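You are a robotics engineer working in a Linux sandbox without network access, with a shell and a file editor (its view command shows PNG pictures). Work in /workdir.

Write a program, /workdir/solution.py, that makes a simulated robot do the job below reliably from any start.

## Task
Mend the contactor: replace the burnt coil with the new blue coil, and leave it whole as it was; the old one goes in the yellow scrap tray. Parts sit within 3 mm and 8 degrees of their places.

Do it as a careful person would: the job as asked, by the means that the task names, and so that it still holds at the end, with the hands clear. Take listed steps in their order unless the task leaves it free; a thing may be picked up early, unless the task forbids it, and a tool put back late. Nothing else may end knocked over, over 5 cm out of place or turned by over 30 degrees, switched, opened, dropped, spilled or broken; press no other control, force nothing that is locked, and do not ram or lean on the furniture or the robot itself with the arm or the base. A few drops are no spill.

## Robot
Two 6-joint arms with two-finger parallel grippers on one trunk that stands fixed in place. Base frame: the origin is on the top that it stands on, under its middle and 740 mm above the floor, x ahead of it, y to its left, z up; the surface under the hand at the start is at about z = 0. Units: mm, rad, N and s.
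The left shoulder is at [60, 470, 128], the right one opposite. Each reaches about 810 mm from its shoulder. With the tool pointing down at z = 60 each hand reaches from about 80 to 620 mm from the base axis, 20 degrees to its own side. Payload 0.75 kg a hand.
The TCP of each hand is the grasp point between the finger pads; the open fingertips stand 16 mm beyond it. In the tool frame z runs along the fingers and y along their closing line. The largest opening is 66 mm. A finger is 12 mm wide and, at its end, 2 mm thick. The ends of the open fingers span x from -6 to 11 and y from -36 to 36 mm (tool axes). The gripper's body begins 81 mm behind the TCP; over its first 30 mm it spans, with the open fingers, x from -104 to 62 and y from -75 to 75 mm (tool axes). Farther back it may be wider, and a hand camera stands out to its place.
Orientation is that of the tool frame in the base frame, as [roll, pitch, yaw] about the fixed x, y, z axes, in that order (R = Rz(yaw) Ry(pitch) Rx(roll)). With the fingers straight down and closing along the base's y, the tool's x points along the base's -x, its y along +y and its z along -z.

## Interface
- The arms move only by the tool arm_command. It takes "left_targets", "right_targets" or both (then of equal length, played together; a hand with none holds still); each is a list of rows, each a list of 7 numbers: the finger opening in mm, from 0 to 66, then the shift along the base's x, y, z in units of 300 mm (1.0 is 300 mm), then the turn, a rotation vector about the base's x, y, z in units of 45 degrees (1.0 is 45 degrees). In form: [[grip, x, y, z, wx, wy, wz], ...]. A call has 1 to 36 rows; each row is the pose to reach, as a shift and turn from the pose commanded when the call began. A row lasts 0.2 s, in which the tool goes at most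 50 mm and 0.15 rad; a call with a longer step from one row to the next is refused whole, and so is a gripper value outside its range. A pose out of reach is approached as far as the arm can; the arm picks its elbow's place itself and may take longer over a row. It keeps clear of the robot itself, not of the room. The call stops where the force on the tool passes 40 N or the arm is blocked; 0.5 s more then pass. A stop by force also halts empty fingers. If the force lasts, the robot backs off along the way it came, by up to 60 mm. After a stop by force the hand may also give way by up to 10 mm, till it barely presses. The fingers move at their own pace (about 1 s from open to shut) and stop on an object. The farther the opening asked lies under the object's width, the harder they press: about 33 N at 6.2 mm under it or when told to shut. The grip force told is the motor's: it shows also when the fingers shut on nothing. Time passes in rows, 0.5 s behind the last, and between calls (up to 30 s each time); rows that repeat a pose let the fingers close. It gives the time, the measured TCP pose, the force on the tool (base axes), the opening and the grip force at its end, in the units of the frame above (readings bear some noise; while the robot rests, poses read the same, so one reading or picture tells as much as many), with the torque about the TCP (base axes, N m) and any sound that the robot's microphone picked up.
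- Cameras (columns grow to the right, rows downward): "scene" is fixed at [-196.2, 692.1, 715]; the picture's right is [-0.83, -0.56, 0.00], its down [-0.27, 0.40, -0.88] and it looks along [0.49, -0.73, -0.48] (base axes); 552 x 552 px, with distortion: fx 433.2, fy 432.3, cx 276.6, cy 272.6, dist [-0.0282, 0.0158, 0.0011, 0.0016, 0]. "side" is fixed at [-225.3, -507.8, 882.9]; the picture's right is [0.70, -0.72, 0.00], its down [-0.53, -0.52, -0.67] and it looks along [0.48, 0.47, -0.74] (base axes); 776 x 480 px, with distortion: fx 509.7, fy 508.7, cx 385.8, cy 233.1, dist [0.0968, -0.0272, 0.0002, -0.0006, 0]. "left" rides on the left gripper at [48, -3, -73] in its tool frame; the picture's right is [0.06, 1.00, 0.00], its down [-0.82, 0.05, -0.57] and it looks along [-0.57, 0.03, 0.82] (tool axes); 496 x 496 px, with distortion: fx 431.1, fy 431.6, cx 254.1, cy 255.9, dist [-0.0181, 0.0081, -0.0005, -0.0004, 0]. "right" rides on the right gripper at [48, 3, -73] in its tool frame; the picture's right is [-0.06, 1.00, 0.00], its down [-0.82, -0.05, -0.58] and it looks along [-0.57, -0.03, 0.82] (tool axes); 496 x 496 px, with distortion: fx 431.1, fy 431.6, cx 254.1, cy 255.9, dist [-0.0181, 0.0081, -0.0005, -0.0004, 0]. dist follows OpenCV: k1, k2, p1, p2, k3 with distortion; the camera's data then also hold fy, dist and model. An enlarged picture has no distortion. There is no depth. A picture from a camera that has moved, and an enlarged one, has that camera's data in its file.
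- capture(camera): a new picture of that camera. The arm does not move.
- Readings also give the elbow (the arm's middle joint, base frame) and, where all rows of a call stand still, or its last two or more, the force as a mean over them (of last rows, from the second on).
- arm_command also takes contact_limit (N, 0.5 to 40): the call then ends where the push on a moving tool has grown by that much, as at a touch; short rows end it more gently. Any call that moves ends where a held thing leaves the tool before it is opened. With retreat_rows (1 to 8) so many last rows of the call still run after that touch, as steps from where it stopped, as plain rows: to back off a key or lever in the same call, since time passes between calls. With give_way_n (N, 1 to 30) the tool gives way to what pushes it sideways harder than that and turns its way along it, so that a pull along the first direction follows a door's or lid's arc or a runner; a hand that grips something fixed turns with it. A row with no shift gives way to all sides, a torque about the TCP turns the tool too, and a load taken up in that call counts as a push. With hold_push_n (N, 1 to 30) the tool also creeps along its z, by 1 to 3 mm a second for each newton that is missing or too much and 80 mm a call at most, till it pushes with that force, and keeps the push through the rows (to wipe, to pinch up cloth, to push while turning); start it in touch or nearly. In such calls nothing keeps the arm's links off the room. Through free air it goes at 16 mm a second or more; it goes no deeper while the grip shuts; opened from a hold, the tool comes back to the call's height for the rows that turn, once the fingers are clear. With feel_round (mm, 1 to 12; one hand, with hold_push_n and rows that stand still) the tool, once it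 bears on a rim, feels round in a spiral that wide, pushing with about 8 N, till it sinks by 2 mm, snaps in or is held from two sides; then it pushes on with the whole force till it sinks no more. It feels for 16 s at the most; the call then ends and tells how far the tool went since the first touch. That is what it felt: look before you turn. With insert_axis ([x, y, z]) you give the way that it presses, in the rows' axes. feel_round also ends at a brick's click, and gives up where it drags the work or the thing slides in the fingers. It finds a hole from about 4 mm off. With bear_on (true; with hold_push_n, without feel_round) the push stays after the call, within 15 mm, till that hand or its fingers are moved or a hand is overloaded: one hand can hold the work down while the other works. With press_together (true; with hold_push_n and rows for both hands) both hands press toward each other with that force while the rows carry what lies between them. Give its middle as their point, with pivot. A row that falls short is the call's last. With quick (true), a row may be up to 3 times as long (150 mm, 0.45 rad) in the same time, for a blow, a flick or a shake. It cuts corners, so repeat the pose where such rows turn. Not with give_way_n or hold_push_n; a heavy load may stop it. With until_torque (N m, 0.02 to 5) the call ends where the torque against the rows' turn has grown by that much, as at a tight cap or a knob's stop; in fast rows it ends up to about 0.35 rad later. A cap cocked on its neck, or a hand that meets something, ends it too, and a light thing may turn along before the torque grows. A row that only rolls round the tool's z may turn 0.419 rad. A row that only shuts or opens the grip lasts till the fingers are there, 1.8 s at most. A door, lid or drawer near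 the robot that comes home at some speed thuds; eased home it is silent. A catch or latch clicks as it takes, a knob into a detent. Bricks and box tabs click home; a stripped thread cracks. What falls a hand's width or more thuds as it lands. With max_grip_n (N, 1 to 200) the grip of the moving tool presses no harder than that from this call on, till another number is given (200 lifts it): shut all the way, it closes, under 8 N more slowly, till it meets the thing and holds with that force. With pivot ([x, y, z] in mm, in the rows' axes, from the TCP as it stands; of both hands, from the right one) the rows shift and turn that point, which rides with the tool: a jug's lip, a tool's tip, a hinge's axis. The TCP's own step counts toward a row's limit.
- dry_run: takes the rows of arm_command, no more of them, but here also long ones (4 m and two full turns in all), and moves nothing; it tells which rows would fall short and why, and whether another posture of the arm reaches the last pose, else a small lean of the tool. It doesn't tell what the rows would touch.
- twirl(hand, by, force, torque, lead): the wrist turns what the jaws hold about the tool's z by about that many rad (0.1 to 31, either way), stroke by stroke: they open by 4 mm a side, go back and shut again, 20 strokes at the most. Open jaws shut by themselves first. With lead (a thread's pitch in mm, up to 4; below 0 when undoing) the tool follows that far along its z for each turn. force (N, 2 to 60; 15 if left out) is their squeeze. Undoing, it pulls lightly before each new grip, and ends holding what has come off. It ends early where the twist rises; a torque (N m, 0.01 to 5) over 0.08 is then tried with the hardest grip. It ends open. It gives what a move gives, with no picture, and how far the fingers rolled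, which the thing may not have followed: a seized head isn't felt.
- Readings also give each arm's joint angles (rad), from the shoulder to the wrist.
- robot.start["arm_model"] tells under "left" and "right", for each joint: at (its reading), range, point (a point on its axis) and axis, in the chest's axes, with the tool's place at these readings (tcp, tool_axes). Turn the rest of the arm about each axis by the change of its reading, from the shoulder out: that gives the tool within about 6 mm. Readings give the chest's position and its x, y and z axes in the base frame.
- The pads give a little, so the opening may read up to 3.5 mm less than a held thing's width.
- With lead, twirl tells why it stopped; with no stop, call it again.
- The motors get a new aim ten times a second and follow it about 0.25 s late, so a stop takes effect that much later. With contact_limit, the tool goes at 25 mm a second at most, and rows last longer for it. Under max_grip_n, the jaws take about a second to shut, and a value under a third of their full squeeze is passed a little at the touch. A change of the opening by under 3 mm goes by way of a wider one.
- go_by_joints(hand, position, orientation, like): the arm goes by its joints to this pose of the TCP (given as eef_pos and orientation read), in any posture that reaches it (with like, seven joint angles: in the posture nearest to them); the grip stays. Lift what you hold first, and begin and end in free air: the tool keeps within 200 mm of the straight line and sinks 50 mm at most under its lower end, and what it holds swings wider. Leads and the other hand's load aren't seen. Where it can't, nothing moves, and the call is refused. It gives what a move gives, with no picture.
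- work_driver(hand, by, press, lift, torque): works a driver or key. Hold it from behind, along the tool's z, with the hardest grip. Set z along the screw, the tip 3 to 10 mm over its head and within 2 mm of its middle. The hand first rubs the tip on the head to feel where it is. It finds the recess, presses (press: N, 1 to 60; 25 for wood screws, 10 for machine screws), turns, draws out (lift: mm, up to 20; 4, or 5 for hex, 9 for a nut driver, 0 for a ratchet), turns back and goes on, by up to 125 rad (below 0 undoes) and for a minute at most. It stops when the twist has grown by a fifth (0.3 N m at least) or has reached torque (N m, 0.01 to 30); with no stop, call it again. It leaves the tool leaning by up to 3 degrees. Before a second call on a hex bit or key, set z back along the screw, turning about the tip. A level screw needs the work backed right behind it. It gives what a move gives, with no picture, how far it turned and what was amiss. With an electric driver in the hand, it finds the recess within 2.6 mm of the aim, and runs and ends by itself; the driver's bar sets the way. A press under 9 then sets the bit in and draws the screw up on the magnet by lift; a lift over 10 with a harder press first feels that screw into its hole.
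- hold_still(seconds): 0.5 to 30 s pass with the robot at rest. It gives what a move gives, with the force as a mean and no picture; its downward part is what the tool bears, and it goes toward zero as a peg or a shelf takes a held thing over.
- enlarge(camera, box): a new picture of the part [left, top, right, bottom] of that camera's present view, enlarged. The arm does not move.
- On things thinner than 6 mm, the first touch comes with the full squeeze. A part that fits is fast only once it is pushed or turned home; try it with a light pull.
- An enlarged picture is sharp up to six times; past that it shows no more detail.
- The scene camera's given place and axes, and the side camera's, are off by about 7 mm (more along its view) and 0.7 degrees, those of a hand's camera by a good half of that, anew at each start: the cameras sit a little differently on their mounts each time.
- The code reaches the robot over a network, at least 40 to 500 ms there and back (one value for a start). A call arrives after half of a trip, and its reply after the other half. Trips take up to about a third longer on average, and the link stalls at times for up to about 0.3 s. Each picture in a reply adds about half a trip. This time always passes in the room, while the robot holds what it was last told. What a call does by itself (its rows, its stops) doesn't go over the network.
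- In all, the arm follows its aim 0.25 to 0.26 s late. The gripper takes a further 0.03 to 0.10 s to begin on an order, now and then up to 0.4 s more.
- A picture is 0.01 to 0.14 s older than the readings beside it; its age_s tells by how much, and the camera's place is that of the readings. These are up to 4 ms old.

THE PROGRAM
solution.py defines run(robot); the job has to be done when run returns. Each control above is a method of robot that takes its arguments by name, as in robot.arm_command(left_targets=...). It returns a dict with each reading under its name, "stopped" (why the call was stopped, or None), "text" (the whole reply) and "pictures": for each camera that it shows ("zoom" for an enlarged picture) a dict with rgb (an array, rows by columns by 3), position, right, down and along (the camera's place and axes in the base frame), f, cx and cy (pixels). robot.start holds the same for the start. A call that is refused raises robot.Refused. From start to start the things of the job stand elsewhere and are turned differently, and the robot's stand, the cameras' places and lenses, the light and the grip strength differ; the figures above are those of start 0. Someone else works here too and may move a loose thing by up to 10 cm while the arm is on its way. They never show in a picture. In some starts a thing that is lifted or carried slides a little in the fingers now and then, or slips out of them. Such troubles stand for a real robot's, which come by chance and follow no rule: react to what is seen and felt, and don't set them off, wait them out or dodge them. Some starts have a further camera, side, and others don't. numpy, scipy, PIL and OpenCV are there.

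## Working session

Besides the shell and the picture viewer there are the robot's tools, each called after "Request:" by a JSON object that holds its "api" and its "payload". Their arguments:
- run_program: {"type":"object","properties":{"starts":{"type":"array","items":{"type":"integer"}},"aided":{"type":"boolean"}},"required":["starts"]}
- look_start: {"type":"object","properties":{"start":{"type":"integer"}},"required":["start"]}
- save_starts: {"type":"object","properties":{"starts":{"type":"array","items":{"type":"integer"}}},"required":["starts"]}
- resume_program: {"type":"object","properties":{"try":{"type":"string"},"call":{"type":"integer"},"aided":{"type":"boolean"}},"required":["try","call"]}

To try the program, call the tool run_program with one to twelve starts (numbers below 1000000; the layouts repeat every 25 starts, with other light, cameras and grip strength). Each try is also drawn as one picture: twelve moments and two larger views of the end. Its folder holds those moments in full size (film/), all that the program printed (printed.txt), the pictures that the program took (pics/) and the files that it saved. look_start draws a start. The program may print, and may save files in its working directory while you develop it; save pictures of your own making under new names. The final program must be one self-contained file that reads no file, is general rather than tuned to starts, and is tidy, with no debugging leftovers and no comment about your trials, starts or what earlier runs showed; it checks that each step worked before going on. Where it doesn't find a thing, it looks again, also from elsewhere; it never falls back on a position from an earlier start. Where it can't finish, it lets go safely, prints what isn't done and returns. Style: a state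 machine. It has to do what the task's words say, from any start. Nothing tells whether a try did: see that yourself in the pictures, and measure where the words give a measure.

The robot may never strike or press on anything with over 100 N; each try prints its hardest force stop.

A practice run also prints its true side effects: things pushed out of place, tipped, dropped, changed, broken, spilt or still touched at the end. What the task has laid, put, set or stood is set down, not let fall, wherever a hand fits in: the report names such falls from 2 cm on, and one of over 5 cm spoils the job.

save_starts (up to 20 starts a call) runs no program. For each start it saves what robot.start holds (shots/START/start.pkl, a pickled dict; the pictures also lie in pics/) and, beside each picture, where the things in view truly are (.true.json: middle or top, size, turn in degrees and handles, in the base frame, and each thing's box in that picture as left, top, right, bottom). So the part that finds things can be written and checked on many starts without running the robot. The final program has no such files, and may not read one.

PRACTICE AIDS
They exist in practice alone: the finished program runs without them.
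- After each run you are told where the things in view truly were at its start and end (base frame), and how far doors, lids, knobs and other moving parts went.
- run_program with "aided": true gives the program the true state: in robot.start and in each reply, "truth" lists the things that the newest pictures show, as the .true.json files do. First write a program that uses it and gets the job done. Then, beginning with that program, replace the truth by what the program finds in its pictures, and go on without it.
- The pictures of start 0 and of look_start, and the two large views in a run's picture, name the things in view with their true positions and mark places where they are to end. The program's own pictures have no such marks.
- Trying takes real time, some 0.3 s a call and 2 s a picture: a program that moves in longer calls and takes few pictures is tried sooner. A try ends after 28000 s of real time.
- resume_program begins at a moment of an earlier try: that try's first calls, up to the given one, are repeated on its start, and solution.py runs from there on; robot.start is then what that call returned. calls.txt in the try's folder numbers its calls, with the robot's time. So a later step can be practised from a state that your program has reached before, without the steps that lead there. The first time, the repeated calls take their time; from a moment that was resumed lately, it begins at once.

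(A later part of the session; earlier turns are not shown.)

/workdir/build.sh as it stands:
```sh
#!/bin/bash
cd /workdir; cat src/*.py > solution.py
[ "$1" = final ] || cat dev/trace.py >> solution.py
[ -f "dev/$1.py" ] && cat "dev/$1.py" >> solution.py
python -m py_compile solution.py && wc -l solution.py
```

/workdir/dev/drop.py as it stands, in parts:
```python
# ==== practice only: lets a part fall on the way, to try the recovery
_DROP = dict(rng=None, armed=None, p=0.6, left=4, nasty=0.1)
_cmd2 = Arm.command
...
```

```bash
cd /workdir && sed -n 1,420p src/f_job.py
```

```text
# ---------------------------------------------------------------- the job

HALF_TURN = level(yaw=math.pi)
STAND_OFF = frame(pos=(30, 0, -65))         # from a grasp to where the camera has the part in full view
TRAY_FLOOR = 4.0
SURVEY_POINTS = ((250, -70), (380, -300), (200, -290), (80, -190), (150, 10), (380, -90), (260, 100), (110, 130),
                 (260, -400), (380, 100), (200, 240))
DRAG_OPENING, DRAG_LENGTH = 26.0, 45.0
MOST_SETBACKS = 10


class Thing:
    """A loose thing and its heights.

    Of its foot in the contactor: `seat`, and `entry` where it first meets a rim. Over its foot: `grip` of the TCP,
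    `flank` where its long sides begin, and `skirt` of the hollow under it.
    """

    def __init__(self, name, shape, size, kind, seat=None, entry=None, grip=None, flank=0.0, skirt=0.0):
        self.name, self.shape, self.size, self.kind = name, shape, np.array(size, float), kind
        self.seat, self.entry, self.grip, self.flank, self.skirt = seat, entry, grip, flank, skirt
        self.to_middle = frame(pos=(0, 0, self.size[2] / 2))
        self.overturn = frame(turn([math.pi, 0, 0]), (0, 0, self.size[2] + skirt))
        self.pose = None
        self.flat = True            # false while it may lie any way round, or on top of something
        self.reversible = False     # whether either side may be up

    def found_at(self, pose):
        """Of the poses that look like this one, takes the upright one that is nearest to the last."""
        last = pose if self.pose is None else self.pose
        twins = [pose, pose @ self.overturn] if self.reversible else [pose]
        pose = max(twins + [twin @ HALF_TURN for twin in twins],
                   key=lambda twin: 6 * twin[2, 2] + 2 * twin[:3, 0] @ last[:3, 0] + twin[:3, 2] @ last[:3, 2])
        self.pose = on_level(pose, 0) if self.flat else pose

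    def doubt(self, shift, angle):
        if self.flat:
            return spread([shift, shift, 0.6], np.array([0.3, 0.3, angle]) * DEG)
        return spread(shift, angle * DEG)

    def width(self, approach):
        return (self.size - UP * self.skirt)[abs(approach[:3, 1]).argmax()]

    def centre(self, across):
        """The point that comes to lie midway between fingers that close along an axis."""
        return UP * (self.size[2] + self.skirt * abs(across[2])) / 2

    def approach(self, down=-UP, across=(0, -1, 0), lean=0, shift=0, shallower=0):
        """The pose, in this thing's frame, of a tool that comes from a direction and closes along an axis."""
        across = np.array(across, float)
        along = unit(down - (down @ across) * across)
        depth = self.size[2] / 2 - self.grip - abs(lean) / 16 - shallower
        return (frame(np.c_[np.cross(across, along), across, along], self.centre(across))
                @ frame(turn([0, lean * DEG, 0]), (shift, 0, depth + FINGERTIP)) @ frame(pos=(-3, 0, -FINGERTIP)))

    def approaches(self, down, rolls=(0,)):
        """All ways to take it from about this direction, as (cost, approach), the plainest first.

        Fingers that come with a roll turn the thing square to themselves as they close.
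        """
        ways, steps = [], (0, -12, 12, -24, 24)
        for axis, side in itertools.product(np.flatnonzero((self.size < OPEN - 8) & (abs(down) < 0.75)), (-1, 1)):
            plain = self.approach(down, side * np.eye(3)[axis])
            length, width, height = self.size @ abs(plain[:3, :3]) / 2
            height -= self.flank * max(plain[2, 2], 0)
            for lean, shift, shallower in itertools.product(steps, steps + (-38, 38), (0, 4, 8)):
                overlap = height + FINGERTIP + self.size[2] / 2 - self.grip - shallower
                approach, pivot = self.approach(down, plain[:3, 1], lean, shift, shallower), FINGERTIP - overlap / 2
                cost = (0.6 * (abs(lean) + abs(shift)) + 2 * shallower + 8 * (axis != 1)
                        + 60 * (not from_top(approach)) + 40 * (approach[2, 0] < -0.6))
                ways += [(cost + 1.5 * abs(roll), backed(approach @ frame(turn([roll * DEG, 0, 0]), UP * pivot), pivot))
                         for roll in rolls
                         if abs(shift) < length - 12 and overlap - width * math.tan(abs(roll) * DEG) > 6]
        return sorted(ways, key=lambda way: way[0])

    def squared(self, approach):
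        """The approach as it is once the fingers have closed."""
        across = np.round(approach[:3, 1])
        off = (self.centre(across) - approach[:3, 3]) @ across
        return nudge(approach, np.r_[off * across, np.cross(approach[:3, 1], across)])


def from_top(approach):
    """Whether a part that is taken this way can be stood on its foot."""
    return approach[2, 2] < -math.cos(32 * DEG)


class State(Enum):
    SURVEY = auto()
    AIM = auto()
    FIND = auto()
    DRAG = auto()
    GRASP = auto()
    LIFT = auto()
    OFFER = auto()
    RELEASE = auto()
    PARK = auto()
    SCRAP = auto()
    FIT = auto()
    CHECK = auto()
    RECOVER = auto()
    FINISH = auto()
    GIVE_UP = auto()
    END = auto()


class Job:
    def __init__(self, robot):
        self.robot = robot
        self.left, self.right = Arm(robot, 'left'), Arm(robot, 'right')
        self.room = Room()
        self.housing, self.bench = housing_shape(), (bench_shape(), level())
        self.cover = Thing('arc cover', cover_shape(), (112, 54, 24), 'pale', 78, 85.2, 22, 8.2, 8.2)
        self.armature = Thing('armature', armature_shape(), (101, 32, 24), 'red', 60, 75.5, 22, 9.7)
        self.retainer = Thing('retainer', retainer_shape(), (52, 36, 9), 'pale', 46, 55, 18.7)
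        self.burnt = Thing('burnt coil', coil_shape('burnt', 'brown', 'steel'), (50, 44, 26), 'dark', 20, 55, 28.5)
        self.new = Thing('new coil', coil_shape('blue', 'blue', 'brass'), (50, 44, 26), 'blue', 20, 55, 28.5)
        self.tray = Thing('scrap tray', tray_shape(), (130, 110, 30), 'yellow')
        self.retainer.reversible = True
        self.stack = [self.burnt, self.retainer, self.armature, self.cover]
        self.things = self.stack + [self.new, self.tray]
        self.steps = [(self.cover, State.PARK), (self.armature, State.PARK), (self.retainer, State.PARK),
                      (self.burnt, State.SCRAP), (self.new, State.FIT), (self.retainer, State.FIT),
                      (self.armature, State.FIT), (self.cover, State.FIT)]
        self.hand = self.right
        self.approach = None    # the pose of the tool in the frame of the part that it is to take
        self.blocked = []       # places at which a part did not get down to the bench
        self.hindered = []      # poses of the tool at which it did not get hold of a part
        self.setbacks = 0
        self.surveyed = False

    @property
    def part(self):
        return self.steps[0][0]

    @property
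    def goal(self):
        return self.steps[0][1]

    @property
    def other(self):
        return self.left if self.hand is self.right else self.right

    def run(self):
        handlers = {State.SURVEY: self.survey, State.AIM: self.aim, State.FIND: self.find, State.DRAG: self.drag,
                    State.GRASP: self.grasp, State.LIFT: self.lift, State.OFFER: self.offer,
                    State.RELEASE: self.release, State.PARK: self.park, State.SCRAP: self.scrap, State.FIT: self.fit,
                    State.CHECK: self.check, State.RECOVER: self.recover, State.FINISH: self.finish,
                    State.GIVE_UP: self.give_up}
        state = State.SURVEY
        while state is not State.END:
            try:
                state = handlers[state]()
            except (Setback, self.robot.Refused, ValueError, cv2.error) as setback:
                print(f'{state.name}: {setback}')
                state = State.END if state is State.GIVE_UP else State.RECOVER

    # ---- looking

    def seat(self, part):
        return raised(self.room.housing, part.seat)

    def seated(self, but=None):
        return [(part.shape, self.seat(part)) for part in self.stack if part is not but]

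    def loose(self, but=None):
        skipped = self.stack + [but, self.left.load, self.right.load]
        return [thing for thing in self.things if thing not in skipped and thing.pose is not None]

    def scene(self, but=None):
        """The contactor and what lies about, as (shape, pose)."""
        loose = [(thing.shape, thing.pose) for thing in self.loose(but)]
        return [(self.housing, self.room.housing)] + self.seated(but) + loose

    def on_contactor(self, pose):
        return pose[2, 3] > 10 and outside(pose[:3, 3], self.room.housing, BODY) < 0

    def look(self, arm):
        """A picture from a hand's camera. It measures how the load is held and recalibrates on the contactor."""
        view = arm.look()
        if arm.load:
            self.measure_hold(arm, view)
            view.hide_box(arm.pose @ arm.hold, arm.load.size)
        if norm(view.eye - arm.landmark[:3, 3]) < 420:
            arm.sight(view, self.housing, arm.landmark, spread(0.2, 0.05 * DEG), self.seated(), True)
        if arm is self.right:
            self.room.housing = arm.landmark
            self.room.chart(view)
        return view

    def measure_hold(self, arm, view):
        """Fits the load as it was held, or else as if it had slid or swung between the fingers."""
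        tool, tight, wide = arm.pose, ([2, 0.7, 3], [1, 3, 1]), ([6, 1, 7], [2, 10, 2])
        for swing, (shift, angle) in [(0, tight)] + [(swing, wide) for swing in (0, -22, 22, -44, 44)]:
            prior = tool @ frame(turn([0, swing * DEG, 0])) @ arm.hold
            fit = locate(view, arm.load.shape, prior, spread(shift, np.array(angle) * DEG, tool[:3, :3]), self.scene())
            if fit.good and (fit.support > 0.75 or not swing):
                arm.hold = inv(tool) @ fit.pose
                return

    def see(self, arm, view, thing, shift, angle):
        """Measures a thing near where it was last; tells whether it is there."""
        prior, others = thing.pose, self.scene(thing)
        if thing in self.stack:
            prior, shift, angle = self.seat(thing), 1.2, 1.5
        if thing is self.other.load:
            held = inv(self.other.hold)
            others.append((gripper_shape(thing.width(held)), prior @ held))
        fit = arm.sight(view, thing.shape, prior, thing.doubt(shift, angle), others)
        if fit:
            thing.pose = on_level(fit.pose, prior[2, 3]) if thing.flat else fit.pose
        return fit is not None

    def on_bench(self, points):
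        return (self.room.leaflet_gaps(points) > 0) & (outside(points, self.room.housing, BODY) > 4)

    def guesses(self, view, thing):
        """Poses at which a view may show a thing: flat on the bench, or however it fell."""
        if thing.flat:
            turns = (0, math.pi / 2)[:1 + (thing.size[0] < 1.3 * thing.size[1])]
            return [guess @ level(yaw=yaw) for guess in patches(view, thing.kind, thing.size, 0)
                    if self.on_bench(guess[:3, 3]) for yaw in turns]
        floors = [(0, self.on_bench(np.dstack([MAP, 0 * MAP[..., 0]])))]
        floors += [(height, outside(MAP, self.room.housing, BODY) < 0) for height in (self.new.entry, HOUSING[2])]
        floors += [(other.size[2], outside(MAP, other.pose, other.size[:2] / 2) < 0) for other in self.loose(thing)]
        points = spots(view, thing.kind, thing.size, floors, thing.pose[:3, 3])
        fallen_back = [raised(self.room.housing, height) for height in np.arange(thing.seat, thing.entry + 6, 5)]
        return [thing.pose] + fallen_back + tumbles(view, thing.kind, thing.shape, thing.size, points)

    def likely(self, view, thing, fit):
        """Whether a fit is well borne out, has the thing's colour, and rests on something."""
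        space = nearest(apply(fit.pose, thing.shape.points), self.scene(thing) + [self.bench])
        rests = thing.flat or (abs(space) < 3 + view.depth(fit.pose[:3, 3]) / 40 and fit.merit > 18)
        return (rests and fit.support > 0.7 and fit.count > 0.45 * len(Edges(view, thing.shape, fit.pose).points)
                and view.share(thing.kind, fit.pose, thing.size) > 0.3)

    def spot(self, arm, view, thing):
        """Finds a thing anywhere in a view; tells whether it did."""
        def fits(guesses, shift, angle):
            found = [arm.sight(view, thing.shape, guess, thing.doubt(shift, angle), self.scene(thing), learn=False)
                     for guess in guesses]
            return sorted(filter(None, found), key=lambda fit: -fit.merit)

        if not thing.flat:
            self.room.hide_leaflet(view)
            hide_known(view, self.scene(thing))
        found = fits(self.guesses(view, thing), 5, 6 if thing.flat else 10)
        if not thing.flat:
            found += fits([fit.pose @ thing.overturn for fit in found[:3]], 2, 4)
        found = [fit for fit in found if self.likely(view, thing, fit)]
        if not found:
            return False
        pose = max(found, key=lambda fit: fit.merit).pose
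        if thing is self.burnt and pose[2, 2] < 0.7:    # as scrap it may go either side up
            thing.shape, thing.reversible = coil_shape('burnt', 'brown'), True
        sunk, sight = min(apply(pose, thing.shape.points)[:, 2].min(), 0), pose[:3, 3] - view.eye
        thing.found_at(frame(pos=-sight * sunk / sight[2]) @ pose)
        return True

    def use(self, arm):
        """Makes this the working hand, and gets the other out of its way."""
        if arm is not self.hand:
            self.rest(self.hand)
        self.hand = arm

    def rest(self, arm):
        self.room.travel(arm, downward(arm.shoulder[0] + 250, 0.85 * arm.shoulder[1], 230, 0))

    def overlook(self, point, height=290):
        """A view of a point on the bench from whichever hand gets there, or None."""
        for arm in (self.right, self.left):
            pose = self.room.viewpoint(arm, np.r_[point, 0], height, 24 * DEG)
            if pose is not None:
                self.use(arm)
                self.room.travel(arm, pose)
                return self.look(arm)
        return None

    def leads(self, thing):
        """Points of the bench worth a look: where the thing was, where fixed cameras hint, and all over."""
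        last = [] if thing.pose is None else [thing.pose[:2, 3]]
        yield from last * 2
        for camera in [name for name in ('scene', 'side') if name in self.robot.start['pictures']]:
            view = View(self.robot.capture(camera=camera)['pictures'][camera])
            for guess in patches(view, thing.kind, thing.size, 0, 2):
                if self.room.leaflet_gaps(guess[:3, 3]) > -20:
                    yield guess[:2, 3]
        yield from sorted(SURVEY_POINTS, key=lambda point: sum(norm(point - place) for place in last))

    def search(self, thing):
        for count, point in enumerate(self.leads(thing)):
            view = self.overlook(point, 290 if count else 220)
            if view and self.spot(self.hand, view, thing):
                return
        raise Setback(f'cannot find the {thing.name}')

    def review(self, part):
        """Looks whether anything else has come to lie beside a part."""
        view = self.overlook(part.pose[:2, 3], 250)
        for thing in self.loose(part):
            if view and thing.flat:
                self.spot(self.hand, view, thing)

    def find_contactor(self):
        arm, whole = self.right, self.housing
        for part in self.stack:
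            whole = whole.joined(part.shape, part.seat)
        for point in SURVEY_POINTS:
            pose = self.room.viewpoint(arm, np.r_[point, 50], 270, 26 * DEG)
            if pose is None:
                continue
            self.room.travel(arm, pose)
            view = arm.look()
            for guess in patches(view, 'pale', self.cover.size, self.cover.seat, 5):
                facing = guess[:2, 0] @ (arm.shoulder[:2] - guess[:2, 3]) > 0
                arm.set_landmark(guess if facing else guess @ HALF_TURN, 15, 8)
                if arm.sight(view, whole, arm.landmark, spread(0.2, 0.05 * DEG), (), True):
                    self.room.housing = arm.landmark
                    return
        raise Setback('cannot find the contactor')

    # ---- planning

    def ease(self, part, pose, beside_housing=True):
        """The room that the right hand has to take a part from a pose and put it straight in."""
        ways = (pose, pose @ HALF_TURN)[:1 + (part is self.new)]
        return max(self.room.margin_to_work(self.right, way @ part.approach(), beside_housing) for way in ways)

    def handy(self, arm, approach):
        """Whether the part, taken this way, can go straight in. Only a coil may go in either way round."""
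        along = abs(approach[0, 0]) if self.part in (self.new, self.burnt) else approach[0, 0]
        return arm is self.right and min(along, -approach[2, 2]) > math.cos(9 * DEG) and norm(approach[:2, 3]) < 8

    def gape(self, part, approach):
        """The opening that leaves the fingers most room and nothing else between them, and that room."""
        if part in self.stack:
            return OPEN, np.inf
        tool, width, others = part.pose @ approach, part.width(approach), self.scene(part)
        rooms = {OPEN: -np.inf}
        for opening in (OPEN, width + 22, width + 12, width + 7):
            if opening <= OPEN and max(rooms.values()) < 3.5 and clear_stroke(tool, opening, width, others):
                rooms[opening] = clearance(tool, opening, others + [self.bench, (part.shape, part.pose)])
        return max(rooms.items(), key=lambda item: item[1] + item[0] / 50)

    def failures(self, part, approach):
        return sum(miss(part.pose @ approach, pose) < 10 for pose in self.hindered)

    def choose_grasp(self, part):
        """The hand and the approach that take a part with most ease, or None."""
        if part in self.stack:
            return self.right, part.approach()
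        best, least = None, 220
        for cost, approach in part.approaches(-part.pose[2, :3], (0, -12, 12, -24, 24)):
            if cost > least:
                break
            tool, room = part.pose @ approach, self.gape(part, approach)[1]
            cost += 8 * max(3 - room, 0) + 30 * self.failures(part, approach)
            for arm in (self.right, self.left):
                spare = self.room.margin_to_work(arm, tool, False)
                total = (cost + 25 * (not self.handy(arm, approach)) + 1.2 * abs(arm.wrist_roll(tool))
                         + 8 * max(-spare, 0) + 0.15 * max(25 - spare, 0))
                if total < least and spare > -14 and room > -2.5:
                    best, least = (arm, approach), total
        return best

    def choose_drag(self, part):
        """A hand, its pose with the fingertips just over a part, and the shift that gives that part more room."""
        points, others = apply(part.pose, part.shape.points), self.scene(part)

        def room(shift):
            return sum(min(nearest(moved, others), self.room.leaflet_gaps(moved).min(), 25)
                       for moved in (points + share * shift for share in (0.2, 0.5, 1)))

        def ease(arm, tool, shift):
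            end = frame(pos=shift) @ tool
            return min(self.room.margin_to_work(arm, tool), self.room.margin(arm, end),
                       clearance(tool, DRAG_OPENING, others) - 3, 5) + 0.3 * room(shift) - 10 * tool[2, 2]
        down = -part.pose[2, :3]
        along = np.eye(3)[np.argmax(part.size * (abs(down) < 0.75))]
        tools = [part.pose @ part.approach(down, side * along, lean) for side in (-1, 1) for lean in range(-30, 31, 15)]
        tools = [raised(tool, points[:, 2].max() + 10 - apply(tool, UP * FINGERTIP)[2]) for tool in tools]
        shifts = sorted((turn(UP * yaw * DEG) @ (DRAG_LENGTH, 0, 0) for yaw in range(0, 360, 20)), key=room)[-3:]
        return max(itertools.product((self.right, self.left), tools, shifts), key=lambda way: ease(*way))

    def choose_meeting(self, giver):
        """How the other hand is to take the giver's load from its top, and where the load is to be for that."""
        part, held = giver.load, inv(giver.hold)
        solids = [(gripper_shape(part.width(held)), held)]

        def effort(cost, approach):
            room = min(clearance(approach, opening, solids) for opening in (OPEN, part.width(approach)))
            return cost - 5 * approach[:3, 0] @ held[:3, 0] + 8 * max(8 - room, 0) + 30 * self.failures(part, approach)

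        def strain(arm, tool):
            return 5 * abs(arm.wrist_roll(tool)) + 3 * max(30 - self.room.margin(arm, tool), 0)
        wing, plans = self.room.wing(giver), []
        ways = sorted(((effort(*way), way[1]) for way in part.approaches(-UP)), key=lambda way: way[0])
        for (cost, approach), roll in itertools.product(ways[:40], range(0, 360, 15)):
            rot = (wing @ level(yaw=roll * DEG) @ giver.hold)[:3, :3]
            across, along = wing[:3, 2], rot @ approach[:3, 2]
            meeting = frame(rot, MEETING - (140 * along[2] + 40) * across) @ inv(part.to_middle)
            cost += 30 * along @ (across + UP) + strain(giver, meeting @ held) + strain(self.other, meeting @ approach)
            plans.append((cost, approach, meeting))
        return min(plans, key=lambda plan: plan[0])[1:]

    def places(self, part, rim):
        """Poses on bare bench with a rim round the part and the fingers, as (cost, pose), the cheapest first."""
        taken = self.blocked + [(self.room.housing, HOUSING[:2] / 2)]
        taken += [(thing.pose, np.maximum(thing.size[:2] / 2, (0, 42))) for thing in self.loose(part)]
        points, found = MAP[::4, ::4], []
        distance = np.linalg.norm(points - self.room.housing[:2, 3], axis=2)
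        reached = np.linalg.norm(points - self.right.shoulder[:2], axis=2) < LONGEST_REACH - 15
        for swing in (0, -45, 45, 90):
            yaw = yaw_of(self.room.housing) + swing * DEG
            room = self.room.open_places(np.array([part.size[0] / 2, 39]) + rim, yaw, taken)[::4, ::4]
            cost, usable = distance + abs(swing) - 3 * np.minimum(room, 12), reached & (room > 0)
            found += [(price, point, yaw) for price, point in zip(cost[usable], points[usable])]
        for price, point, yaw in sorted(found, key=lambda place: place[0]):
            yield price, level(*point, 0, yaw)
```

```bash
cd /workdir && sed -n 420,770p src/f_job.py
```

```text
    def choose_place(self, arm):
        """A place for the load, from where the right hand can take it up again with ease."""
        part, best, least = arm.load, None, np.inf
        for rim, needed in ((11, 3), (4, -2)):
            for cost, pose in self.places(part, rim):
                if cost > least or norm(pose[:2, 3] - arm.shoulder[:2]) > LONGEST_REACH:
                    continue
                again = self.ease(part, pose)
                for pose in (pose, pose @ HALF_TURN)[:1 + (part is self.new)]:
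                    tool = pose @ inv(arm.hold)
                    spare = min(self.room.margin_to_work(arm, tool), again)
                    total = cost + 2 * max(20 - spare, 0) + 8 * abs(arm.wrist_roll(tool) - arm.wrist_roll(arm.pose))
                    if spare > needed and total < least:
                        best, least = pose, total
            if best is not None:
                return best
        raise Setback(f'no bare place for the {part.name}')

    def choose_place_in_tray(self, arm):
        def ease(pose):
            tool = pose @ inv(arm.hold)
            return (min(self.room.margin_to_work(arm, tool), 15) - 0.4 * norm(pose[:2, 3] - self.tray.pose[:2, 3])
                    - 4 * abs(arm.wrist_roll(tool) - arm.wrist_roll(arm.pose)))
        return max((raised(self.tray.pose @ level(*shift, 0, yaw * DEG), TRAY_FLOOR)
                    for shift in itertools.product((-16, 0, 16), (-8, 0, 8)) for yaw in range(0, 360, 30)), key=ease)

    # ---- handling

    def close_in(self, arm, distance, tolerance):
        """Brings the open fingers to so far short of their grasp on the part, looking after each move."""
        part = self.part
        for _ in range(4):
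            target = backed(part.pose @ self.approach, distance)
            if distance and part.flat:
                arm.move(target, 15)
            elif arm.follow(arm.line(arm.pose, target, 5), contact_limit=20):
                raise Setback(f'the fingers met something at the {part.name}')
            if not arm.settle(target, tolerance):
                raise Setback(f'the fingers do not get to the {part.name}')
            if not self.see(arm, self.look(arm), part, 2, 2):
                raise Setback(f'the {part.name} is no longer under the hand')
            if miss(arm.pose, backed(part.pose @ self.approach, distance)) < tolerance + 0.6:
                return

    def align(self, arm, height, tolerance, tries):
        """Brings the load over the middle of the contactor, looking after each move."""
        for _ in range(tries):
            arm.move(raised(self.room.housing, height) @ inv(arm.hold), 10)
            self.look(arm)
            error = gap(arm.pose @ arm.hold, raised(self.room.housing, height))
            if max(norm(error[:2]), abs(error[2]) / 3, 40 * norm(error[3:])) < tolerance:
                return

    def set_down(self, arm, place):
        """Lowers the load onto a flat place and lets go of it; tells whether it got down there."""
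        arm.move(raised(place, 36) @ inv(arm.hold), 12)
        self.look(arm)
        arm.follow(arm.line(arm.pose, raised(place, 8) @ inv(arm.hold), 5), contact_limit=16)
        for _ in range(2):
            arm.press(3, 1.6)
            if (arm.pose @ arm.hold)[2, 3] > place[2, 3] + 5:
                self.look(arm)
            if (arm.pose @ arm.hold)[2, 3] < place[2, 3] + 5:
                part = arm.load
                arm.let_go(min(part.width(inv(arm.hold)) + 14, OPEN))
                part.pose, part.flat = on_level(part.pose, place[2, 3]), True
                return True
        return False

    def depth_left(self, arm):
        self.look(arm)
        return (arm.pose @ arm.hold)[2, 3] - arm.load.seat

    def enter(self, arm):
        """Works the load past the rim at its entry; tells whether it is in."""
        part = arm.load
        rim = part.entry - part.seat - 2.5
        arm.move(raised(self.room.housing, part.entry - 5) @ inv(arm.hold), 5)
        for _ in range(4):
            if self.depth_left(arm) < rim:
                return tilt_of(arm.pose @ arm.hold) < 4 * DEG
            arm.press(3, 1.2, self.seat(part) @ inv(arm.hold))
        if self.depth_left(arm) > rim and part.size[0] < 60:
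            arm.press(8, 0.4, feel_round=4)
        return self.depth_left(arm) < rim

    def press_home(self, arm):
        """Presses the load down to its seat, where the cover has to snap in; tells whether it got there."""
        left = (arm.pose @ arm.hold)[2, 3] - arm.load.seat
        for force in (5, 10, 18):
            arm.press(force, 1.6 + max(left, 0) / 14)
            left = self.depth_left(arm)
            if left < 1.5 and (arm.load is not self.cover or 'snap' in arm.sounds):
                return True
        return False

    def single_out(self):
        """Leaves at most the working hand with a load, and the other one out of its way."""
        if self.other.load or not self.hand.load:
            self.hand.let_go()
        if self.other.load:
            self.hand = self.other
        self.rest(self.other)

    def restack(self, parts):
        self.stack = parts
        self.room.top = max([HOUSING[2]] + [part.seat + part.size[2] for part in parts])

    def unseat(self, part):
        """Notes that a part is not where it should be, and may lie any way round."""
        self.restack([other for other in self.stack if other is not part])
        part.flat = False

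    # ---- states

    def survey(self):
        """Finds the contactor, the leaflet behind it, the tray, the new coil and the free bench."""
        self.rest(self.left)
        self.find_contactor()
        middle = self.room.housing[:3, 3]
        self.room.travel(self.right, self.room.housing @ frame(pos=(110, 0, 185)) @ DOWN)
        self.look(self.right)
        for side in (0, -100, 60):
            self.room.travel(self.right, downward(middle[0] - 40, middle[1] + side, 230, 0))
            if self.room.find_leaflet(self.look(self.right)):
                break
        self.left.set_landmark(self.room.housing, 2, 0.5)
        for point in SURVEY_POINTS[1:5]:
            view = self.overlook(point)
            for thing in (self.tray, self.new):
                if view and thing.pose is None:
                    self.spot(self.hand, view, thing)
        for thing in (self.tray, self.new):
            if thing.pose is None:
                self.search(thing)
        if self.ease(self.new, self.new.pose, False) < 3:
            self.steps.insert(0, (self.new, State.PARK))
        self.surveyed = True
        return State.AIM

    def aim(self):
        """Begins a step; measures the tray while the hand is still empty."""
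        if not self.steps:
            return State.FINISH
        if self.goal is not State.SCRAP:
            return State.FIND
        for _ in range(3):
            view = self.overlook(self.tray.pose[:2, 3], 200)
            if view and self.see(self.hand, view, self.tray, 8, 4):
                return State.FIND
            if not (view and self.spot(self.hand, view, self.tray)):
                self.search(self.tray)
        raise Setback('cannot get a close look at the tray')

    def find(self):
        """Brings a hand over the step's part and measures where that is."""
        part = self.part
        if part in self.stack:
            part.pose = self.seat(part)
        for _ in range(4):
            choice = self.choose_grasp(part)
            failed = sum(norm((pose - part.pose)[:3, 3]) < 80 for pose in self.hindered)
            if (choice is None or failed > 1) and not self.on_contactor(part.pose):
                return State.DRAG
            if choice is None:
                raise Setback(f'no hand can reach the {part.name}')
            arm, self.approach = choice
            self.use(arm)
            self.room.travel(arm, part.pose @ self.approach @ STAND_OFF)
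            view, expected = self.look(arm), part.pose
            if part.flat and self.see(arm, view, part, 6, 5):
                return State.GRASP
            if part in self.stack:
                self.unseat(part)
            if not self.spot(arm, view, part):
                self.search(part)
            elif miss(part.pose, expected) < 9:
                return State.GRASP
        raise Setback(f'cannot get a close look at the {part.name}')

    def drag(self):
        """Sets the fingertips on a part that is hemmed in, and slides it out into the open."""
        part = self.part
        arm, tool, shift = self.choose_drag(part)
        self.hindered.clear()
        if self.room.margin(arm, tool) < -14:
            raise Setback(f'no hand can reach the {part.name}')
        self.use(arm)
        self.room.travel(arm, tool)
        arm.set_fingers(DRAG_OPENING)
        arm.move(tool, 8)
        arm.settle(tool, 2)
        arm.press(4, 2.4)
        arm.follow(arm.line(arm.pose, frame(pos=shift) @ arm.pose, 4), hold_push_n=4, insert_axis=[0, 0, -1])
        part.pose, part.flat = frame(pos=shift) @ part.pose, False
        arm.move(raised(arm.pose, 30), 8)
        return State.RECOVER

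    def grasp(self):
        arm, part, approach = self.hand, self.part, self.approach
        hover = FINGERTIP + 12 - apply(inv(approach), box_corners(part.size))[:, 2].min()
        opening = self.gape(part, approach)[0]
        if opening < OPEN or not part.flat:
            arm.move(backed(part.pose @ approach, max(-(inv(part.pose @ approach) @ arm.pose)[2, 3], hover)), 15)
        if opening < OPEN:
            arm.set_fingers(opening)
        self.hindered.append(part.pose @ approach)
        self.close_in(arm, hover, 3.0)
        self.close_in(arm, 0, 1.6)
        arm.set_fingers(0)
        if not -4.5 < arm.reading('opening') - part.width(approach) < 1.5:
            raise Setback(f'the fingers did not get the {part.name}')
        self.hindered.clear()
        short = (inv(arm.pose) @ part.pose @ approach)[:3, 3] * (1, 0, 1)
        arm.load, arm.hold = part, frame(pos=short) @ inv(part.squared(approach))
        return State.RELEASE if self.other.load else State.LIFT

    def lift(self):
        arm, part = self.hand, self.part
        self.restack([other for other in self.stack if other is not part])
        if self.on_contactor(part.pose):
            arm.move(raised(arm.pose, max(part.entry - part.pose[2, 3], 0) + 8), 4)
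        else:
            arm.move(raised(arm.pose, 25), 6)
        self.look(arm)
        if part is self.new and arm.hold[0, 0] < 0:
            arm.hold = arm.hold @ HALF_TURN
        if not from_top(arm.hold):
            return State.OFFER
        ready = self.handy(arm, inv(arm.hold)) if self.goal is State.FIT else arm is self.right
        return self.goal if ready else State.PARK

    def offer(self):
        """Holds up a part that had fallen over, and brings the other hand to take it from its top."""
        giver, taker, part = self.hand, self.other, self.part
        self.approach, meeting = self.choose_meeting(giver)
        hold = giver.hold
        self.room.meet(giver, meeting @ inv(hold))
        self.look(giver)
        if miss(hold, giver.hold) > 12:
            raise Setback(f'the {part.name} has swung in the fingers')
        part.pose, self.hand = giver.pose @ giver.hold, taker
        self.hindered.append(part.pose @ self.approach)
        ready = part.pose @ self.approach @ STAND_OFF
        self.room.meet(taker, nudge(ready, [0, 70 * np.sign(taker.shoulder[1]), 0, 0, 0, 0]))
        taker.move(ready, 20)
        if not self.see(taker, self.look(taker), part, 8, 6):
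            raise Setback(f'cannot make out the {part.name} in the {giver.side} hand')
        return State.GRASP

    def release(self):
        """The hand that offered the part lets go of it."""
        self.other.let_go()
        self.rest(self.other)
        return State.PARK

    def park(self):
        arm, part = self.hand, self.part
        for _ in range(3):
            place = self.choose_place(arm)
            self.room.travel(arm, place @ inv(arm.hold))
            if self.set_down(arm, place):
                return State.CHECK if self.goal is State.PARK else State.AIM
            self.blocked.append((place, part.size[:2] / 2))
        raise Setback(f'something is in the way of the {part.name}')

    def scrap(self):
        arm, tray = self.hand, self.tray
        place = self.choose_place_in_tray(arm)
        self.room.travel(arm, raised(place, CRUISE) @ inv(arm.hold))
        if self.look(arm).overlap(tray.kind, tray.pose, tray.size) < 0.6:
            raise Setback('the tray is no longer under the hand')
        if not self.set_down(arm, place):
            raise Setback('the burnt coil does not get down into the tray')
        self.burnt.flat = False
        return State.CHECK

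    def fit(self):
        arm, part = self.hand, self.part
        self.room.travel(arm, self.seat(part) @ inv(arm.hold))
        self.look(arm)
        for _ in range(3):
            self.align(arm, part.entry + 18, 2.5, 2)
            self.align(arm, part.entry + 5, 1.0, 4)
            arm.sounds = ''
            if self.enter(arm) and self.press_home(arm):
                arm.let_go()
                part.flat = True
                self.restack(self.stack + [part])
                return State.CHECK
        raise Setback(f'the {part.name} does not go in')

    def check(self):
        """Looks whether the part is where the step was to bring it."""
        arm, part = self.hand, self.part
        over = downward(*part.pose[:2, 3], part.pose[2, 3] + part.size[2] + 65, heading_of(arm.pose))
        self.room.travel(arm, over @ frame(pos=(35, 0, 0)))
        view = self.look(arm)
        if not self.see(arm, view, part, 3, 3):
            self.unseat(part)
            raise Setback(f'the {part.name} is not where it was put')
        if self.goal is State.FIT and norm(part.pose[:2, 3] - self.room.housing[:2, 3]) > 1.8:
            raise Setback(f'the {part.name} sits off its place')
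        view.hide_box(part.pose, part.size)
        if self.goal is State.SCRAP and view.overlap(self.tray.kind, self.tray.pose, self.tray.size) < 0.6:
            raise Setback('the burnt coil is not in the tray')
        self.steps.pop(0)
        self.setbacks = 0
        return State.AIM

    def recover(self):
        """Takes stock after a setback: sets down what is held, or looks for the part anew."""
        self.setbacks += 1
        if self.setbacks > MOST_SETBACKS:
            return State.GIVE_UP
        if not self.surveyed:
            return State.SURVEY
        self.single_out()
        if self.hand.load:
            return State.PARK if from_top(self.hand.hold) else State.OFFER
        if self.steps and self.part not in self.stack:
            if self.hindered:
                self.review(self.part)
            if self.setbacks > 1 or not self.part.flat:
                self.part.flat = False
                self.search(self.part)
        return State.AIM

    def finish(self):
        self.rest(self.right)
        print('The contactor is mended and the burnt coil lies in the scrap tray.')
        return State.END

    def give_up(self):
        """Says what is left to do, and lowers what is still held onto the bench."""
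        print('Not done: ' + ', '.join(f'{goal.name.lower()} the {part.name}' for part, goal in self.steps))
        with contextlib.suppress(Setback, self.robot.Refused):
            self.single_out()
            if self.hand.load:
                self.hand.hold = inv(self.hand.load.approach())
                self.room.travel(self.hand, self.choose_place(self.hand) @ inv(self.hand.hold))
        for _ in range(2 if self.hand.load else 0):
            self.hand.press(3, 6.0)
        self.hand.let_go()
        self.rest(self.hand)
        return State.END


def run(robot):
    Job(robot).run()
```

```bash
cd /workdir && sed -i 's/nasty=0.1/nasty=0.7/; s/left=4/left=3/' dev/drop.py && ./build.sh drop && cat dev/trace.py | head -80 && cat tools/rec.py
```

```text
2064 solution.py


# ==== development tracing (not part of the final program)
import pickle as _pk, time as _tm, traceback as _tb, sys as _sys
np.set_printoptions(precision=1, suppress=True, linewidth=200)
_L = dict(views=[], fits=[], lines=[]); _J = [None]; _T = [0, None]
def _say(*a): _L['lines'].append(f'{_T[0]:6.1f} ' + ' '.join(str(x) for x in a))
_QUIET = [0]
def _f(p, part=0): return f'({p[0,3]:.1f} {p[1,3]:.1f} {p[2,3]:.1f} y{yaw_of(p)/DEG:.1f} t{(tilt_of(p) if part else math.pi-tilt_of(p))/DEG:.1f})'
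def _name(shape):
    j = _J[0]
    for k, v in (vars(j).items() if j else ()):
        if v is shape or getattr(v, 'shape', None) is shape: return k
    return 'whole' if len(shape.boxes) else 'fingers'
_vi = View.__init__
def _vinit(self, pic):
    _vi(self, pic); self.n = len(_L['views'])
    _L['views'].append(dict(jpg=cv2.imencode('.jpg', self.rgb, [1, 97])[1], focal=self.focal, centre=self.centre, truth=_T[1], t=_T[0]))
View.__init__ = _vinit
_loc = locate
def locate(view, shape, prior, cov, others=(), **k):
    f = _loc(view, shape, prior, cov, others, **k)
    if f.count:
        g = gap(prior, f.pose)
        _L['fits'].append(dict(n=view.n, name=_name(shape), cam=view.pose.copy(), pose=f.pose, prior=prior, cov=cov, sup=f.support, count=f.count,
                               free=np.packbits(view.free), others=[(_name(s), p) for s, p in others]))
        (_QUIET[0] and f.support < 0.62) or _say(f'   v{view.n} {_name(shape)} {f.support:.2f}/{f.count}', _f(f.pose, 1), f'd {norm(g[:3]):.1f} {norm(g[3:])/DEG:.1f} m{g@np.linalg.solve(cov,g):.0f}')
    return f
_cmd = Arm.command
def _command(self, steps, **o):
    try: return _cmd(self, steps, **o)
    finally:
        _T[0] = self.reply['t']
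        _say(f' {self.side[0]} #{_N[0]} {'cmd'} n{len(steps)} g{self.grip:.0f}', _f(self.pose), f"o{self.reading('opening'):.1f} F", np.array(self.reading('ft_force')),
             ' '.join(f'{k[:4]}={v}' for k, v in o.items() if k != 'insert_axis'), (self.reply['stopped'] or '')[:150],
             ' | '.join(l for l in self.reply['text'].split('\n') if not l.startswith(('left', 'right', 'chest', 't:', 'stopped', 'truth')))[:260])
Arm.command = _command
_sw = Arm.swing
def _swing(self, target):
    try: return _sw(self, target)
    finally:
        _T[0] = self.reply['t']
        _say(f' {self.side[0]} #{_N[0]} swing', _f(self.pose), np.array(self.reading('joint angles')), (self.reply['stopped'] or '')[:150])
Arm.swing = _swing
_sp = Job.spot
def _spot(self, arm, view, thing):
    t0 = _tm.process_time(); snap = None
    if not thing.flat:
        a = {k: v for k, v in vars(arm).items() if k not in ('robot', 'load')}; a['reply'] = {k: v for k, v in a['reply'].items() if k != 'pictures'}
        snap = dict(n=view.n, cam=view.pose.copy(), free=np.packbits(view.free), arm=_pk.loads(_pk.dumps(a)), room=dict(vars(self.room), bare=None), thing=thing.name,
                    things={t.name: (t.pose, t.flat) for t in self.things}, stack=[t.name for t in self.stack], truth=dict(_TR))
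        _L.setdefault('snaps', []).append(snap)
    _QUIET[0] = 1
    try: found = _sp(self, arm, view, thing)
    finally: _QUIET[0] = 0
    if snap: snap['found'] = thing.pose if found else None
    _say('  SPOT', f'v{view.n}', thing.name, _f(thing.pose @ thing.to_middle, 1) if found else 'no', f'{_tm.process_time() - t0:.0f}s')
    return found
Job.spot = _spot
_cg = Job.choose_grasp
def _choose(self, part):
    r = _cg(self, part)
    if r is None: _say('  GRIP none'); return None
    arm, a = r
    if part not in self.stack:
        tool = part.pose @ a
        _say('  GRIP', arm.side, 'across', a[:3, 1], 'along', a[:3, 2], 'at', a[:3, 3], f'gape {np.array(self.gape(part, a))} spare {self.room.margin_to_work(arm, tool, False):.0f}')
    return arm, a
Job.choose_grasp = _choose
_cd = Job.choose_drag
def _chd(self, part):
    r = _cd(self, part); _say('  GRIP drag', r[0].side, _f(r[1]), r[2], f'margin {self.room.margin(r[0], r[1]):.0f}'); return r
Job.choose_drag = _chd
def _wrap(name):
    fn = getattr(Job, name)
    def w(self, *a):
        _J[0] = self; _say('==', name.upper(), self.steps[0][0].name if self.steps else '')
        try: return fn(self, *a)
        except Exception as e: _say("!!", repr(e), "" if isinstance(e, (Setback, self.robot.Refused)) else _tb.format_exc()); raise
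    setattr(Job, name, w)
import sys,glob,re
# the story of each recovery
for d in sorted(sum((glob.glob(f'/workdir/runs/{a}*') for a in sys.argv[1:]),[])):
    L=open(d+'/trace.txt').read().split('\n'); print('##',d.split('/')[-1],L[-1].strip()); on=None
    for l in L:
        if 'slipped' in l: on=re.search(r'the (.*) slipped',l)[1].split()[-1] if 'coil' not in l else ('blue' if 'new' in l else 'burnt'); shown=0
        if 'DROP' in l or '!!' in l and 'slipped' not in l or 'Traceback' in l: print(l[:150])
        elif on:
            if 'TRUE' in l and on in l and shown<2: print(l[:150]); shown+=1
            if any(k in l for k in ('SPOT','GRIP','OFFER','RELEASE','stopped')): print(l[:170])
            if '== CHECK' in l: on=None
```

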